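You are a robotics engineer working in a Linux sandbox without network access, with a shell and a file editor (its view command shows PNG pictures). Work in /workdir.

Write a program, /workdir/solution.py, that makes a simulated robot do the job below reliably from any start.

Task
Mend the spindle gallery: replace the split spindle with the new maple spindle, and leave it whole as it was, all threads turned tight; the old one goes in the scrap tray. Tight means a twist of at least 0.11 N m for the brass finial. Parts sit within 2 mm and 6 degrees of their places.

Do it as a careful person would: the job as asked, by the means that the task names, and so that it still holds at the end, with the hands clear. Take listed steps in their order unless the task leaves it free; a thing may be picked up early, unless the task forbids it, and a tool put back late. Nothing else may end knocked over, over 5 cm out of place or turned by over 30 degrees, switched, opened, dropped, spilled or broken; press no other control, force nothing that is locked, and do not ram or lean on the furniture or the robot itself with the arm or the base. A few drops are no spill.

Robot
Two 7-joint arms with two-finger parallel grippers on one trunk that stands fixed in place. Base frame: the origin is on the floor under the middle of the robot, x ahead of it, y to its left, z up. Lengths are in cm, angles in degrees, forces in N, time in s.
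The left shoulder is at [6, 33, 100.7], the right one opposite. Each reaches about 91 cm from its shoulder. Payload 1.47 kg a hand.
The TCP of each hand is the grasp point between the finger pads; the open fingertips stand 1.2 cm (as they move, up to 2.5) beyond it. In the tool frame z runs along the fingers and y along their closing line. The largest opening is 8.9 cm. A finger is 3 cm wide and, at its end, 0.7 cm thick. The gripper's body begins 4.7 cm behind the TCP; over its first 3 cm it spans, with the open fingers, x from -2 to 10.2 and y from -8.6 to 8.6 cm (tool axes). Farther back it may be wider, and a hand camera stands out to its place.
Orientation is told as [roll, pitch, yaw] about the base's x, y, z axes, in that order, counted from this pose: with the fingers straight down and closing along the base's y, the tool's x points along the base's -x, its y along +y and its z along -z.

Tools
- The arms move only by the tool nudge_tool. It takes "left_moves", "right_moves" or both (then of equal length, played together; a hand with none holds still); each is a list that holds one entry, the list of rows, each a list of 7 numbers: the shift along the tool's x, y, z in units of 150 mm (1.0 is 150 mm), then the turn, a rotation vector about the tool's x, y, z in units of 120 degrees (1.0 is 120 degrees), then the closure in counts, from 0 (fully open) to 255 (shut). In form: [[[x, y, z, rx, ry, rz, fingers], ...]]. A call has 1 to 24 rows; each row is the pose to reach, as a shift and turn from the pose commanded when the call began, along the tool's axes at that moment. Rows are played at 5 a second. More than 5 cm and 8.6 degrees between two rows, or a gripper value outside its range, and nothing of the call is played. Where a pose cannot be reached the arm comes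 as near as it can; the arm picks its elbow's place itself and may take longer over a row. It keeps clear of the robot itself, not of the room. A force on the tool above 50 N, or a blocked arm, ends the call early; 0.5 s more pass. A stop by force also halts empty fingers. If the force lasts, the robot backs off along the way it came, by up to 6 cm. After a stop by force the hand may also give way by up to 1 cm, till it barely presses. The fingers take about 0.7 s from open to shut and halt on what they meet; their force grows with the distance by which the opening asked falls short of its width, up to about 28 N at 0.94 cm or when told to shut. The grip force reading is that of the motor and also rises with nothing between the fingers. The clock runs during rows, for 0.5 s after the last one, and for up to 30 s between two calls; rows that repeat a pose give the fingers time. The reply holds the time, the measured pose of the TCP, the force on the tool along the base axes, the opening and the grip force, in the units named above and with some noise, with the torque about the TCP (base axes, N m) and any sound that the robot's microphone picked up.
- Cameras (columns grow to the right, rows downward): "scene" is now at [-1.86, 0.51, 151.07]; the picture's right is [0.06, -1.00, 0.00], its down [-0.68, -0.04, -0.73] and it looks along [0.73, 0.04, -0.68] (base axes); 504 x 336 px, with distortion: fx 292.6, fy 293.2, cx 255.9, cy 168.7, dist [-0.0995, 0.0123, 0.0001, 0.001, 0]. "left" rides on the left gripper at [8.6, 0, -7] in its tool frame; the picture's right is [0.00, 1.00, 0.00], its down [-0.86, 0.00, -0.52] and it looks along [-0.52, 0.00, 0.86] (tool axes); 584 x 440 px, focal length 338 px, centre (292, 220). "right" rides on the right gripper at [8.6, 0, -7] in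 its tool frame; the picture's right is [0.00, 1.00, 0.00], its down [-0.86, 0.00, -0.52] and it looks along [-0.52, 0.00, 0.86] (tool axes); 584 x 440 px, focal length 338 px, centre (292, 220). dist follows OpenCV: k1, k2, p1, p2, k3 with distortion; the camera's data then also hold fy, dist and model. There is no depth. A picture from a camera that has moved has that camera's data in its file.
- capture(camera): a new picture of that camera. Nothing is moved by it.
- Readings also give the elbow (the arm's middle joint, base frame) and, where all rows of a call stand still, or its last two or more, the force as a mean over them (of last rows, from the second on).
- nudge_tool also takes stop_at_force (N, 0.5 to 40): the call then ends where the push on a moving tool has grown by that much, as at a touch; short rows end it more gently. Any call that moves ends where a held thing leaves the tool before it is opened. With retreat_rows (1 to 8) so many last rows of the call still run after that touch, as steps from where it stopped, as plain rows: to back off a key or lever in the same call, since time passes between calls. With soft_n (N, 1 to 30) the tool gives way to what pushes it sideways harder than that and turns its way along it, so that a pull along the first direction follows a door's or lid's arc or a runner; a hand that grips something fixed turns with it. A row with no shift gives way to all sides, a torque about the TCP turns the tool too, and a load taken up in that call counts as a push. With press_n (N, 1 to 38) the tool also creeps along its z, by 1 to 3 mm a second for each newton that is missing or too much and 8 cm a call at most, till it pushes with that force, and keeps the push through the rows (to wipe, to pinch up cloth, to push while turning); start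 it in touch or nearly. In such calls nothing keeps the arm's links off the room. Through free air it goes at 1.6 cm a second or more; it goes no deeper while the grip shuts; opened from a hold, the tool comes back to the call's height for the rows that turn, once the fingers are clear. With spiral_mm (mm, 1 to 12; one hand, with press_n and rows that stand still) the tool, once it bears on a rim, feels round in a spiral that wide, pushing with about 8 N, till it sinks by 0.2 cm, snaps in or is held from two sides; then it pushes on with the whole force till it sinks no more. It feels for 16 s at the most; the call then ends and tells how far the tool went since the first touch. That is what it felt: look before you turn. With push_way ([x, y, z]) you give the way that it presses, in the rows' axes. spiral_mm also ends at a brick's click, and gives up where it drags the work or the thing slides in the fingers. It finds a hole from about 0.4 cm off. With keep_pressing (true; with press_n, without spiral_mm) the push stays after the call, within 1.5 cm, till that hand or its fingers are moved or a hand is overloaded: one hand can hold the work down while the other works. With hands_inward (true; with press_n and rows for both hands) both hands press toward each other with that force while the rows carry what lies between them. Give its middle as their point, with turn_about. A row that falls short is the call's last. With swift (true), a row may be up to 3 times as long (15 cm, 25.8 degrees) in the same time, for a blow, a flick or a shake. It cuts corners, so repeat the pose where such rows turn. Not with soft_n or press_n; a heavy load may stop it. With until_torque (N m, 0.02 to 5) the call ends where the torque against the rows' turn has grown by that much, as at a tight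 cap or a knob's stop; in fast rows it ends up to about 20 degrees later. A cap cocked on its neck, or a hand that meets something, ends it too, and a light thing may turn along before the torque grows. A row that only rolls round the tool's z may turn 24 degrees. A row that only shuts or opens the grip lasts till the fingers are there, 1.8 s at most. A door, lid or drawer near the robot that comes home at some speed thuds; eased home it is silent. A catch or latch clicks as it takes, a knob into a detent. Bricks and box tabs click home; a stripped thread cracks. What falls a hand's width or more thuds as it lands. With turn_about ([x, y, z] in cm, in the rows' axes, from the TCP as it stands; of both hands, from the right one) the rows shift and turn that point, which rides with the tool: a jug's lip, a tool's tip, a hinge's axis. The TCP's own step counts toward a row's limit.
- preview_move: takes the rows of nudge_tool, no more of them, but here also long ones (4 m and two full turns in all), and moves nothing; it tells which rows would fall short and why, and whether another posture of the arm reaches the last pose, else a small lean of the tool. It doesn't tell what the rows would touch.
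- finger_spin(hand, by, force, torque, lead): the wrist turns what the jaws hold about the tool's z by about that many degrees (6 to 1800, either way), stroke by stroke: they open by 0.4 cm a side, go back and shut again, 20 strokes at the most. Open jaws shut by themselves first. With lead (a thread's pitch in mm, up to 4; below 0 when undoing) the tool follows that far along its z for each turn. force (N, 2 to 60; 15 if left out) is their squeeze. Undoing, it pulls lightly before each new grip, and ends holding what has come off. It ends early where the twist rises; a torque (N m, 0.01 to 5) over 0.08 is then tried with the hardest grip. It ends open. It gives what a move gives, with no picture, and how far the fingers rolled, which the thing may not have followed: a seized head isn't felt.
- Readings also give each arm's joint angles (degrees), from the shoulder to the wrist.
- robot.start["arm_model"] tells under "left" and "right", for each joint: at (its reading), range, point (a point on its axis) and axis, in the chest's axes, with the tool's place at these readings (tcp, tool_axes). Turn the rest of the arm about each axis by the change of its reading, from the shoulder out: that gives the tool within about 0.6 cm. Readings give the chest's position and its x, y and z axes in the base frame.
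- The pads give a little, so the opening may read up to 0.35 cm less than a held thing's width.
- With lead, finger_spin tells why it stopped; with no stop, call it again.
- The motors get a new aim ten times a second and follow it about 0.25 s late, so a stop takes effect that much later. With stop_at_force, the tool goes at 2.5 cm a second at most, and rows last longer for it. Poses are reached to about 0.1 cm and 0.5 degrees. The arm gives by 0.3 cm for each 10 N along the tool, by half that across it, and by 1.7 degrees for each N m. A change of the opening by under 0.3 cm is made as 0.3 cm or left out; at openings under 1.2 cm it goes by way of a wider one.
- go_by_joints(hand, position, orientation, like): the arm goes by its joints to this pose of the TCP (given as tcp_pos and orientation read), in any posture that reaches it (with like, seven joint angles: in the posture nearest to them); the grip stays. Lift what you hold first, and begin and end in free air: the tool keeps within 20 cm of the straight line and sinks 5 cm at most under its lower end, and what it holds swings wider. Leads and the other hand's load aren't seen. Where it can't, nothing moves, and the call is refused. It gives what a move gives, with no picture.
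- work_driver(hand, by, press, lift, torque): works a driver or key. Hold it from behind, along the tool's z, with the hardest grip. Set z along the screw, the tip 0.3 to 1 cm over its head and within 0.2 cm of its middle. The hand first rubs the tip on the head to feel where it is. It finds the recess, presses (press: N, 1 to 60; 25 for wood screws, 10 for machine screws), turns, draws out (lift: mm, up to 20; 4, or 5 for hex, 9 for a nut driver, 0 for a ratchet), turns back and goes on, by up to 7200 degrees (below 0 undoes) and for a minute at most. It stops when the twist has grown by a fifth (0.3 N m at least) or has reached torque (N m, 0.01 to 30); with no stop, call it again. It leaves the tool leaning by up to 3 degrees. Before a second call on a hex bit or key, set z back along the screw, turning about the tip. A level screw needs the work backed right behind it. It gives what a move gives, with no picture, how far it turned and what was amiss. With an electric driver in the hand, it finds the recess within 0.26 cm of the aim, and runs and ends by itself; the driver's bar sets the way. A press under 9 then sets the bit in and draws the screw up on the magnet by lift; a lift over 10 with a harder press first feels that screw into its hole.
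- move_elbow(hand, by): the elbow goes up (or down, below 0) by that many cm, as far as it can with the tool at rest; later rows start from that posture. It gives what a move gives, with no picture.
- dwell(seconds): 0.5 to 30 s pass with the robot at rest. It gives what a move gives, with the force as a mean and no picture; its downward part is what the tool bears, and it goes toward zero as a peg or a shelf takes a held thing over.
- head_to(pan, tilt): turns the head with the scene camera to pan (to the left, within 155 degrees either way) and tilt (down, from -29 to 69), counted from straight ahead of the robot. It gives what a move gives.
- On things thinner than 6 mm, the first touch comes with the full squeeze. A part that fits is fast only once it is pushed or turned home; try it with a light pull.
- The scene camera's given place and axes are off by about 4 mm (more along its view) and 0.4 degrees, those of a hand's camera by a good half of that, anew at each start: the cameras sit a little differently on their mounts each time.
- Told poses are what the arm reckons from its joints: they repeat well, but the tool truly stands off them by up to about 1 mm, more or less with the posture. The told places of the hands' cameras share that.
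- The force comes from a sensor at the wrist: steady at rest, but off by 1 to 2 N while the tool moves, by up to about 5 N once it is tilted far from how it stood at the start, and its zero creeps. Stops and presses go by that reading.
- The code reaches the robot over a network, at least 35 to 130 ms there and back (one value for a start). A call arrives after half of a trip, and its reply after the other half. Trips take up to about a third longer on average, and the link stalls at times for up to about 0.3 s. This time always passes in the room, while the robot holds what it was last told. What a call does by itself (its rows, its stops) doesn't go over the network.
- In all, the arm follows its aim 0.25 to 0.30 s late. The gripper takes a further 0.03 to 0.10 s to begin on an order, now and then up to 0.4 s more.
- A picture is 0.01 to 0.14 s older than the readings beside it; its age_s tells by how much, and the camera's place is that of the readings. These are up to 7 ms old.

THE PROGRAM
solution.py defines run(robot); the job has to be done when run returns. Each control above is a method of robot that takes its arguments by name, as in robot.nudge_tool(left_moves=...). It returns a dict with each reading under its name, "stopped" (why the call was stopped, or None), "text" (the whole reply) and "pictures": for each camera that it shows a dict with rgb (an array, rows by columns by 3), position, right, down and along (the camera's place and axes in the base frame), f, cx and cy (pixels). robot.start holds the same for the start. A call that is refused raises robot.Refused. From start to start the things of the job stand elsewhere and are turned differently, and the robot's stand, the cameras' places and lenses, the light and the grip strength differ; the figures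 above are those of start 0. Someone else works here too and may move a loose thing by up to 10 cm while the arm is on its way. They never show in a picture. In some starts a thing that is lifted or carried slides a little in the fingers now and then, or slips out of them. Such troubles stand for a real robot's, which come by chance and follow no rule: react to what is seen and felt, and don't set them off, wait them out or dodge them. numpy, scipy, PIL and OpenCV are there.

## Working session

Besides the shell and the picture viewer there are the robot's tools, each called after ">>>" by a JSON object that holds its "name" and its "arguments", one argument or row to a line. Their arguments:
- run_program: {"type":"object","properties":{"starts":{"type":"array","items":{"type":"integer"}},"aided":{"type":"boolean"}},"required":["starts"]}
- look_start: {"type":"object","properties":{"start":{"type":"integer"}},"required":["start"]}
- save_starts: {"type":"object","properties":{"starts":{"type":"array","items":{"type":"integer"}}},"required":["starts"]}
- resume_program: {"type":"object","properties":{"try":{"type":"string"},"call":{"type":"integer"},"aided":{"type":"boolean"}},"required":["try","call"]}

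Start 0 reads:
time_s: 0.0
left_tcp_pos: [41.67, 20.19, 112.26]
left_orientation: [0.0, 0.0, 0.0]
left_ft_force: [0.0, 0.0, 0.0]
left_wrist_torque: [0.0, 0.0, 0.0]
left_width: 8.88
left_gripper_force: 0.1
left_joint angles: [87.0, -32.2, -47.5, 108.6, -23.2, 94.1, -137.5]
left_elbow: [9.19, 45.81, 127.4]
right_tcp_pos: [36.93, -13.04, 118.63]
right_orientation: [0.0, 0.0, -0.1]
right_ft_force: [0.0, 0.0, 0.0]
right_wrist_torque: [0.0, 0.0, 0.0]
right_width: 8.88
right_gripper_force: 0.1
right_joint angles: [57.6, -17.9, -18.8, 97.5, -5.8, 99.5, -141.3]
right_elbow: [5.11, -37.48, 130.07]
chest position: [0.03, 0.01, 100.69]
chest axes: [[1.0, -0.0002, 0.0], [0.0002, 1.0, 0.0], [0.0, 0.0, 1.0]]
head pan, tilt: [3.5, 43.2]
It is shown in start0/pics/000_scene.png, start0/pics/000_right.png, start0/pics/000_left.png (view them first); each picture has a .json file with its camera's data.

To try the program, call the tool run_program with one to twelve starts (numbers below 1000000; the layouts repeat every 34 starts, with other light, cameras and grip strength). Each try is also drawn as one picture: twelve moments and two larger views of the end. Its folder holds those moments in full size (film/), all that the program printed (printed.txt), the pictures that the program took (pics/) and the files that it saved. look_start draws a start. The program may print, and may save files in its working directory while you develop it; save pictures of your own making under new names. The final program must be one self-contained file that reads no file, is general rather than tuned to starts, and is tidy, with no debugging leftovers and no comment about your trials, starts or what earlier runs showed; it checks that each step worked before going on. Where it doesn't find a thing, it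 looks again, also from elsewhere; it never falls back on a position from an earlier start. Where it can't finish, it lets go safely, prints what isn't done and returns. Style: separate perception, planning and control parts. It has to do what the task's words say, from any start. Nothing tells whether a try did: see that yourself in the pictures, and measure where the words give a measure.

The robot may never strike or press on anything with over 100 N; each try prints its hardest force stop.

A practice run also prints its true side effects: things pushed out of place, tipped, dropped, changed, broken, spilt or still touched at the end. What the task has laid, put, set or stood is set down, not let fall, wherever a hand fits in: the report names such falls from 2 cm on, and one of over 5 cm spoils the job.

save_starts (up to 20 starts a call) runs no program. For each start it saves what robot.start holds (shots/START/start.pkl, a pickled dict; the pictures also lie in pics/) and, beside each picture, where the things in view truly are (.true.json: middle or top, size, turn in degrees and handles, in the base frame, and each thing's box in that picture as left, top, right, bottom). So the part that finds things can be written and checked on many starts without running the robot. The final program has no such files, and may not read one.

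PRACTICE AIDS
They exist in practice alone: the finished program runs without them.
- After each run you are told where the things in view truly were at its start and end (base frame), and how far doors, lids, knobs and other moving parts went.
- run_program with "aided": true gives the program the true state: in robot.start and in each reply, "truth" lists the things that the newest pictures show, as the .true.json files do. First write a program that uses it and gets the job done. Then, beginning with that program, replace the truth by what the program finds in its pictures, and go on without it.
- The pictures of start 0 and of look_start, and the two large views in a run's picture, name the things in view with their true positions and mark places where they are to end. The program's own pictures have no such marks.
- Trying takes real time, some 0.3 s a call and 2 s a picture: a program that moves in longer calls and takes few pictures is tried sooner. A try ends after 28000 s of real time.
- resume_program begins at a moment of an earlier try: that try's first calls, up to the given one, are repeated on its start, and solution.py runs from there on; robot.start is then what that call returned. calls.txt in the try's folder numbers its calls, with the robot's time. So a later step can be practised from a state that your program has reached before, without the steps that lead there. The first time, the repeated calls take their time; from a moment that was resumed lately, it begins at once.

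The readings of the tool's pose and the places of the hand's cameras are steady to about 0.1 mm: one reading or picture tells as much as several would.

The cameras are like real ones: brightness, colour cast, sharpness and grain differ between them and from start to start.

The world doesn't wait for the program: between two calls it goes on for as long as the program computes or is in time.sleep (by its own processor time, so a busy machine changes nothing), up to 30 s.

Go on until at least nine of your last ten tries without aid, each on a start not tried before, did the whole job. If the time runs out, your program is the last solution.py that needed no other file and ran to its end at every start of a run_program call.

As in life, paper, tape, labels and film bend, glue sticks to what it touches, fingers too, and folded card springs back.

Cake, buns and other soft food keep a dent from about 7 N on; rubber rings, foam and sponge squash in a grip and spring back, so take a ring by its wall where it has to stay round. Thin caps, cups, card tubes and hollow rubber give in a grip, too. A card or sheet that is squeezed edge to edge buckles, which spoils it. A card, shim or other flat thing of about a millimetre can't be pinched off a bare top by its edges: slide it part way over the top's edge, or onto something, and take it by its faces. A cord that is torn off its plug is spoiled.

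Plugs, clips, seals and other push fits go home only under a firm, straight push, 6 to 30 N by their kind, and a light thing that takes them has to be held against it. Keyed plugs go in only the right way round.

```bash
cd /workdir; ls -laR . | head -50; cat start0/pics/*.json; nproc; free -g; python3 -V
```

```text
.:
total 16
drwxr-xr-x  4 agent agent 4096 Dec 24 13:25 .
drwxr-xr-x 22 root  root  4096 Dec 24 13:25 ..
drwxr-xr-x  2 agent agent 4096 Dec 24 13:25 pics
drwxr-xr-x  3 agent agent 4096 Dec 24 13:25 start0

./pics:
total 8
drwxr-xr-x 2 agent agent 4096 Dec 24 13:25 .
drwxr-xr-x 4 agent agent 4096 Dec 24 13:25 ..

./start0:
total 12
drwxr-xr-x 3 agent agent 4096 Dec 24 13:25 .
drwxr-xr-x 4 agent agent 4096 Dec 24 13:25 ..
drwxr-xr-x 2 agent agent 4096 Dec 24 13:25 pics

./start0/pics:
total 992
drwxr-xr-x 2 agent agent   4096 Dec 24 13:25 .
drwxr-xr-x 3 agent agent   4096 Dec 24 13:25 ..
-rw-r--r-- 1 agent agent    191 Jan  1  1970 000_left.json
-rw-r--r-- 1 agent agent 390516 Jan  1  1970 000_left.png
-rw-r--r-- 1 agent agent    196 Jan  1  1970 000_right.json
-rw-r--r-- 1 agent agent 353626 Jan  1  1970 000_right.png
-rw-r--r-- 1 agent agent    271 Jan  1  1970 000_scene.json
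-rw-r--r-- 1 agent agent 245754 Jan  1  1970 000_scene.png
{"position": [33.14, 20.1, 119.29], "right": [0.0008, 1.0, 0.0006], "down": [0.8556, -0.001, 0.5177], "along": [0.5177, 0.0001, -0.8556], "f": 338.5, "cx": 292.0, "cy": 220.0, "age_s": 0.028}{"position": [28.33, -13.06, 125.63], "right": [0.0013, 1.0, -0.0007], "down": [0.8559, -0.0007, 0.5172], "along": [0.5172, -0.0012, -0.8559], "f": 338.5, "cx": 292.0, "cy": 220.0, "age_s": 0.021}{"position": [-1.86, 0.51, 151.07], "right": [0.0601, -0.9982, 0.0], "down": [-0.6833, -0.0411, -0.729], "along": [0.7277, 0.0438, -0.6845], "f": 292.6, "cx": 255.9, "cy": 168.7, "fy": 293.2, "dist": [-0.0995, 0.0123, 0.0001, 0.001, 0], "model": "radial", "age_s": 0.042}2
               total        used        free      shared  buff/cache   available
Mem:               3           0           3           0           0           3
Swap:              0           0           0
Python 3.13.15
```

View /workdir/start0/pics/000_scene.png

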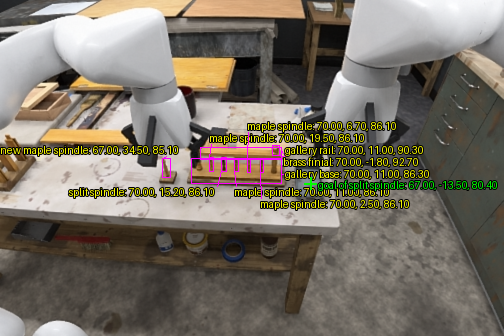

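View /workdir/start0/pics/000_right.png

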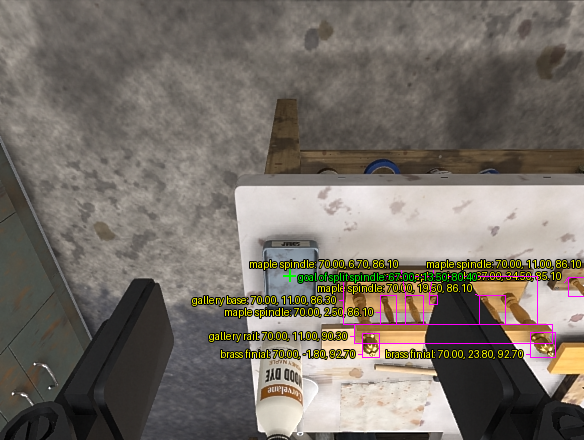

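View /workdir/start0/pics/000_left.png

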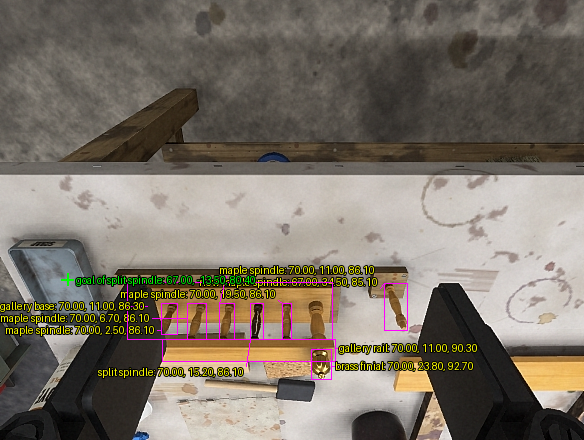

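>>> {"name": "save_starts", "arguments": {
  "starts": [0,1,2,3,4,5,6,7,8,9,10,11,12,13,14,15,16,17,18,19]
}}

```text
shots/0: start.pkl, pics/000_scene.true.json, pics/000_right.true.json, pics/000_left.true.json
shots/1: start.pkl, pics/000_scene.true.json, pics/000_right.true.json, pics/000_left.true.json
shots/2: start.pkl, pics/000_scene.true.json, pics/000_right.true.json, pics/000_left.true.json
shots/3: start.pkl, pics/000_scene.true.json, pics/000_right.true.json, pics/000_left.true.json
shots/4: start.pkl, pics/000_scene.true.json, pics/000_right.true.json, pics/000_left.true.json
shots/5: start.pkl, pics/000_scene.true.json, pics/000_right.true.json, pics/000_left.true.json
shots/6: start.pkl, pics/000_scene.true.json, pics/000_right.true.json, pics/000_left.true.json
shots/7: start.pkl, pics/000_scene.true.json, pics/000_right.true.json, pics/000_left.true.json
shots/8: start.pkl, pics/000_scene.true.json, pics/000_right.true.json, pics/000_left.true.json
shots/9: start.pkl, pics/000_scene.true.json, pics/000_right.true.json, pics/000_left.true.json
shots/10: start.pkl, pics/000_scene.true.json, pics/000_right.true.json, pics/000_left.true.json
shots/11: start.pkl, pics/000_scene.true.json, pics/000_right.true.json, pics/000_left.true.json
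shots/12: start.pkl, pics/000_scene.true.json, pics/000_right.true.json, pics/000_left.true.json
shots/13: start.pkl, pics/000_scene.true.json, pics/000_right.true.json, pics/000_left.true.json
shots/14: start.pkl, pics/000_scene.true.json, pics/000_right.true.json, pics/000_left.true.json
shots/15: start.pkl, pics/000_scene.true.json, pics/000_right.true.json, pics/000_left.true.json
shots/16: start.pkl, pics/000_scene.true.json, pics/000_right.true.json, pics/000_left.true.json
shots/17: start.pkl, pics/000_scene.true.json, pics/000_right.true.json, pics/000_left.true.json
shots/18: start.pkl, pics/000_scene.true.json, pics/000_right.true.json, pics/000_left.true.json
shots/19: start.pkl, pics/000_scene.true.json, pics/000_right.true.json, pics/000_left.true.json
```

>>> {"name": "look_start", "arguments": {
  "start": 1
}}

```text
time_s: 0.0
left_tcp_pos: [36.94, 13.2, 113.72]
left_orientation: [0.0, -0.1, 0.1]
left_ft_force: [0.0, 0.0, 0.0]
left_wrist_torque: [0.0, 0.0, 0.0]
left_width: 8.89
left_gripper_force: 0.1
left_joint angles: [43.3, -20.2, -8.2, 108.9, -2.9, 91.0, -144.4]
left_elbow: [2.69, 37.09, 129.99]
right_tcp_pos: [33.79, -19.77, 115.7]
right_orientation: [0.0, 0.0, 0.0]
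right_ft_force: [0.0, 0.0, 0.0]
right_wrist_torque: [0.0, 0.0, 0.0]
right_width: 8.89
right_gripper_force: 0.1
right_joint angles: [66.6, -34.8, -25.5, 112.5, -14.5, 99.3, -137.2]
right_elbow: [3.01, -45.7, 127.5]
chest position: [0.0, -0.01, 100.7]
chest axes: [[1.0, 0.0, 0.0], [0.0, 1.0, 0.0], [0.0, 0.0, 1.0]]
head pan, tilt: [-12.9, 32.5]
pictures: runs/002_start1/pics/000_scene.png, runs/002_start1/pics/000_right.png, runs/002_start1/pics/000_left.png
```

```bash
cd /workdir; cat shots/0/pics/000_scene.true.json; echo; cat shots/0/pics/000_right.true.json; echo; ls shots/0/pics; python3 -c "
import pickle
d=pickle.load(open('shots/0/start.pkl','rb'))
for k,v in d.items():
    if k=='pictures':
        for c,p in v.items(): print(c,{a:(b if a!='rgb' else b.shape) for a,b in p.items()})
    else: print(k,repr(v))
"; pip list 2>/dev/null
```

```text
{"time_s": 0.0, "things": [{"name": "maple spindle", "centre": [70.0, 19.5, 86.1], "size": [1.3, 1.3, 8.8], "yaw": -90.0, "tilt": 0, "foot_top_z": [81.7, 90.5], "box": [209, 157, 213, 171]}, {"name": "new maple spindle", "centre": [67.0, 34.5, 85.1], "size": [1.3, 1.3, 8.8], "yaw": -90.0, "tilt": 0, "foot_top_z": [80.7, 89.5], "box": [162, 158, 170, 177]}, {"name": "maple spindle", "centre": [70.0, 11.0, 86.1], "size": [1.3, 1.3, 8.8], "yaw": -90.0, "tilt": 0, "foot_top_z": [81.7, 90.5], "box": [234, 158, 238, 171]}, {"name": "maple spindle", "centre": [70.0, 6.7, 86.1], "size": [1.3, 1.3, 8.8], "yaw": -90.0, "tilt": 0, "foot_top_z": [81.7, 90.5], "box": [247, 158, 250, 172]}, {"name": "maple spindle", "centre": [70.0, 2.5, 86.1], "size": [1.3, 1.3, 8.8], "yaw": -90.0, "tilt": 0, "foot_top_z": [81.7, 90.5], "box": [260, 158, 263, 172]}, {"name": "gallery rail", "centre": [70.0, 11.0, 90.3], "size": [29.2, 2.6, 1.4], "yaw":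 -90.0, "tilt": 0, "foot_top_z": [89.6, 91.0], "box": [200, 147, 281, 159]}, {"name": "brass finial", "centre": [70.0, 23.8, 92.7], "size": [2.3, 2.3, 3.5], "yaw": -90.0, "tilt": 0, "foot_top_z": [91.0, 94.5]}, {"name": "brass finial", "centre": [70.0, -1.8, 92.7], "size": [2.3, 2.3, 3.5], "yaw": -90.0, "tilt": 0, "foot_top_z": [91.0, 94.5], "box": [272, 145, 279, 155]}, {"name": "split spindle", "centre": [70.0, 15.2, 86.1], "size": [1.3, 1.3, 8.8], "yaw": -90.0, "tilt": 0, "foot_top_z": [81.7, 90.5], "box": [221, 157, 226, 171]}, {"name": "scrap tray", "top": [67.0, -13.5, 80.4], "size": [8.4, 14.4], "yaw": -90.0}, {"name": "gallery base", "centre": [70.0, 11.0, 86.3], "size": [30.0, 7.0, 11.3], "yaw": -90.0, "tilt": 0, "foot_top_z": [80.6, 91.9], "box": [191, 158, 281, 183]}]}
{"time_s": 0.0, "things": [{"name": "maple spindle", "centre": [70.0, 19.5, 86.1], "size": [1.3, 1.3, 8.8], "yaw": -90.0, "tilt": 0, "foot_top_z": [81.7, 90.5], "box": [479, 295, 505, 324]}, {"name": "new maple spindle", "centre": [67.0, 34.5, 85.1], "size": [1.3, 1.3, 8.8], "yaw": -90.0, "tilt": 0, "foot_top_z": [80.7, 89.5], "box": [568, 277, 584, 296]}, {"name": "maple spindle", "centre": [70.0, 11.0, 86.1], "size": [1.3, 1.3, 8.8], "yaw": -90.0, "tilt": 0, "foot_top_z": [81.7, 90.5], "box": [429, 295, 437, 304]}, {"name": "maple spindle", "centre": [70.0, 6.7, 86.1], "size": [1.3, 1.3, 8.8], "yaw": -90.0, "tilt": 0, "foot_top_z": [81.7, 90.5], "box": [405, 295, 423, 324]}, {"name": "maple spindle", "centre": [70.0, 2.5, 86.1], "size": [1.3, 1.3, 8.8], "yaw": -90.0, "tilt": 0, "foot_top_z": [81.7, 90.5], "box": [380, 295, 396, 324]}, {"name": "gallery rail", "centre": [70.0, 11.0, 90.3], "size": [29.2, 2.6, 1.4], "yaw": -90.0, "tilt": 0, "foot_top_z": [89.6, 91.0], "box": [354, 324, 552, 343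]}, {"name": "brass finial", "centre": [70.0, 23.8, 92.7], "size": [2.3, 2.3, 3.5], "yaw": -90.0, "tilt": 0, "foot_top_z": [91.0, 94.5], "box": [530, 332, 555, 357]}, {"name": "brass finial", "centre": [70.0, -1.8, 92.7], "size": [2.3, 2.3, 3.5], "yaw": -90.0, "tilt": 0, "foot_top_z": [91.0, 94.5], "box": [362, 333, 379, 357]}, {"name": "split spindle", "centre": [70.0, 15.2, 86.1], "size": [1.3, 1.3, 8.8], "yaw": -90.0, "tilt": 0, "foot_top_z": [81.7, 90.5]}, {"name": "scrap tray", "top": [67.0, -13.5, 80.4], "size": [8.4, 14.4], "yaw": -90.0}, {"name": "gallery base", "centre": [70.0, 11.0, 86.3], "size": [30.0, 7.0, 11.3], "yaw": -90.0, "tilt": 0, "foot_top_z": [80.6, 91.9], "box": [343, 276, 537, 324]}]}
000_left.json
000_left.png
000_left.true.json
000_right.json
000_right.png
000_right.true.json
000_scene.json
000_scene.png
000_scene.true.json
stopped None
text 'time_s: 0.0\nleft_tcp_pos: [41.67, 20.19, 112.26]\nleft_orientation: [0.0, 0.0, 0.0]\nleft_ft_force: [0.0, 0.0, 0.0]\nleft_wrist_torque: [0.0, 0.0, 0.0]\nleft_width: 8.88\nleft_gripper_force: 0.1\nleft_joint angles: [87.0, -32.2, -47.5, 108.6, -23.2, 94.1, -137.5]\nleft_elbow: [9.19, 45.81, 127.4]\nright_tcp_pos: [36.93, -13.04, 118.63]\nright_orientation: [0.0, 0.0, -0.1]\nright_ft_force: [0.0, 0.0, 0.0]\nright_wrist_torque: [0.0, 0.0, 0.0]\nright_width: 8.88\nright_gripper_force: 0.1\nright_joint angles: [57.6, -17.9, -18.8, 97.5, -5.8, 99.5, -141.3]\nright_elbow: [5.11, -37.48, 130.07]\nchest position: [0.03, 0.01, 100.69]\nchest axes: [[1.0, -0.0002, 0.0], [0.0002, 1.0, 0.0], [0.0, 0.0, 1.0]]\nhead pan, tilt: [3.5, 43.2]'
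time_s 0.0
left_tcp_pos [41.67, 20.19, 112.26]
left_orientation [0.0, 0.0, 0.0]
left_ft_force [0.0, 0.0, 0.0]
left_wrist_torque [0.0, 0.0, 0.0]
left_width 8.88
left_gripper_force 0.1
left_joint angles [87.0, -32.2, -47.5, 108.6, -23.2, 94.1, -137.5]
left_elbow [9.19, 45.81, 127.4]
right_tcp_pos [36.93, -13.04, 118.63]
right_orientation [0.0, 0.0, -0.1]
right_ft_force [0.0, 0.0, 0.0]
right_wrist_torque [0.0, 0.0, 0.0]
right_width 8.88
right_gripper_force 0.1
right_joint angles [57.6, -17.9, -18.8, 97.5, -5.8, 99.5, -141.3]
right_elbow [5.11, -37.48, 130.07]
chest position [0.03, 0.01, 100.69]
chest axes [[1.0, -0.0002, 0.0], [0.0002, 1.0, 0.0], [0.0, 0.0, 1.0]]
head pan, tilt [3.5, 43.2]
scene {'position': array([ -1.86,   0.51, 151.07]), 'right': array([ 0.0601, -0.9982,  0.    ]), 'down': array([-0.6833, -0.0411, -0.729 ]), 'along': array([ 0.7277,  0.0438, -0.6845]), 'f': 292.6, 'cx': 255.9, 'cy': 168.7, 'fy': 293.2, 'dist': array([-0.0995,  0.0123,  0.0001,  0.001 ,  0.    ]), 'model': 'radial', 'age_s': 0.042, 'rgb': (336, 504, 3)}
right {'position': array([ 28.33, -13.06, 125.63]), 'right': array([ 1.3e-03,  1.0e+00, -7.0e-04]), 'down': array([ 8.559e-01, -7.000e-04,  5.172e-01]), 'along': array([ 0.5172, -0.0012, -0.8559]), 'f': 338.5, 'cx': 292.0, 'cy': 220.0, 'age_s': 0.021, 'rgb': (440, 584, 3)}
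left {'position': array([ 33.14,  20.1 , 119.29]), 'right': array([8.e-04, 1.e+00, 6.e-04]), 'down': array([ 0.8556, -0.001 ,  0.5177]), 'along': array([ 5.177e-01,  1.000e-04, -8.556e-01]), 'f': 338.5, 'cx': 292.0, 'cy': 220.0, 'age_s': 0.028, 'rgb': (440, 584, 3)}
arm_model {'left': {'at': [86.97, -32.23, -47.47, 108.6, -23.21, 94.14, -137.5], 'range': [[-175.0, 175.0], [-116.0, 118.0], [-175.0, 175.0], [-3.0, 181.0], [-175.0, 175.0], [-95.0, 178.0], [-175.0, 175.0]], 'point': [[6.0, 33.0, 0.0], [6.0, 33.0, 0.0], [5.17, 48.61, 24.78], [9.2, 45.81, 26.68], [36.06, 25.32, 36.25], [36.06, 25.32, 36.25], [41.66, 20.18, 26.55]], 'axis': [[0.0, 0.0, -1.0], [0.9986, 0.0528, 0.0], [0.0282, -0.5326, -0.8459], [0.6421, 0.6582, -0.393], [-0.7351, 0.6742, -0.072], [0.6759, 0.737, 0.0001], [0.0001, -0.0002, 1.0]], 'slides': [False, False, False, False, False, False, False], 'tcp': [41.66, 20.19, 11.57], 'tool_axes': [[-1.0, 0.0005, 0.0001], [0.0005, 1.0, 0.0002], [-0.0001, 0.0002, -1.0]]}, 'right': {'at': [57.59, -17.86, -18.8, 97.47, -5.76, 99.51, -141.26], 'range': [[-175.0, 175.0], [-116.0, 118.0], [-175.0, 175.0], [-3.0, 181.0], [-175.0, 175.0], [-95.0, 178.0], [-175.0, 175.0]], 'point': [[6.0, -33.0, 0.0], [6.0, -33.0, 0.0], [1.18, -40.59, 27.89], [5.15, -37.5, 29.41], [31.01, -17.78, 42.64], [31.01, -17.78, 42.64], [36.94, -13.04, 32.93]], 'axis': [[0.0, 0.0, 1.0], [-0.8442, 0.536, 0.0], [-0.1644, -0.259, 0.9518], [-0.6348, 0.7663, 0.0988], [0.77, 0.6166, 0.1642], [-0.6251, 0.7806, -0.0002], [-0.0007, -0.0008, -1.0]], 'slides': [False, False, False, False, False, False, False], 'tcp': [36.93, -13.05, 17.95], 'tool_axes': [[-1.0, 0.0009, 0.0007], [0.0009, 1.0, -0.0008], [-0.0007, -0.0008, -1.0]]}}
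```

>>> {"name": "save_starts", "arguments": {
  "starts": [20,21,22,23,24,25,26,27,28,29,30,31,32,33]
}}

```text
shots/20: start.pkl, pics/000_scene.true.json, pics/000_right.true.json, pics/000_left.true.json
shots/21: start.pkl, pics/000_scene.true.json, pics/000_right.true.json, pics/000_left.true.json
shots/22: start.pkl, pics/000_scene.true.json, pics/000_right.true.json, pics/000_left.true.json
shots/23: start.pkl, pics/000_scene.true.json, pics/000_right.true.json, pics/000_left.true.json
shots/24: start.pkl, pics/000_scene.true.json, pics/000_right.true.json, pics/000_left.true.json
shots/25: start.pkl, pics/000_scene.true.json, pics/000_right.true.json, pics/000_left.true.json
shots/26: start.pkl, pics/000_scene.true.json, pics/000_right.true.json, pics/000_left.true.json
shots/27: start.pkl, pics/000_scene.true.json, pics/000_right.true.json, pics/000_left.true.json
shots/28: start.pkl, pics/000_scene.true.json, pics/000_right.true.json, pics/000_left.true.json
shots/29: start.pkl, pics/000_scene.true.json, pics/000_right.true.json, pics/000_left.true.json
shots/30: start.pkl, pics/000_scene.true.json, pics/000_right.true.json, pics/000_left.true.json
shots/31: start.pkl, pics/000_scene.true.json, pics/000_right.true.json, pics/000_left.true.json
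shots/32: start.pkl, pics/000_scene.true.json, pics/000_right.true.json, pics/000_left.true.json
shots/33: start.pkl, pics/000_scene.true.json, pics/000_right.true.json, pics/000_left.true.json
```

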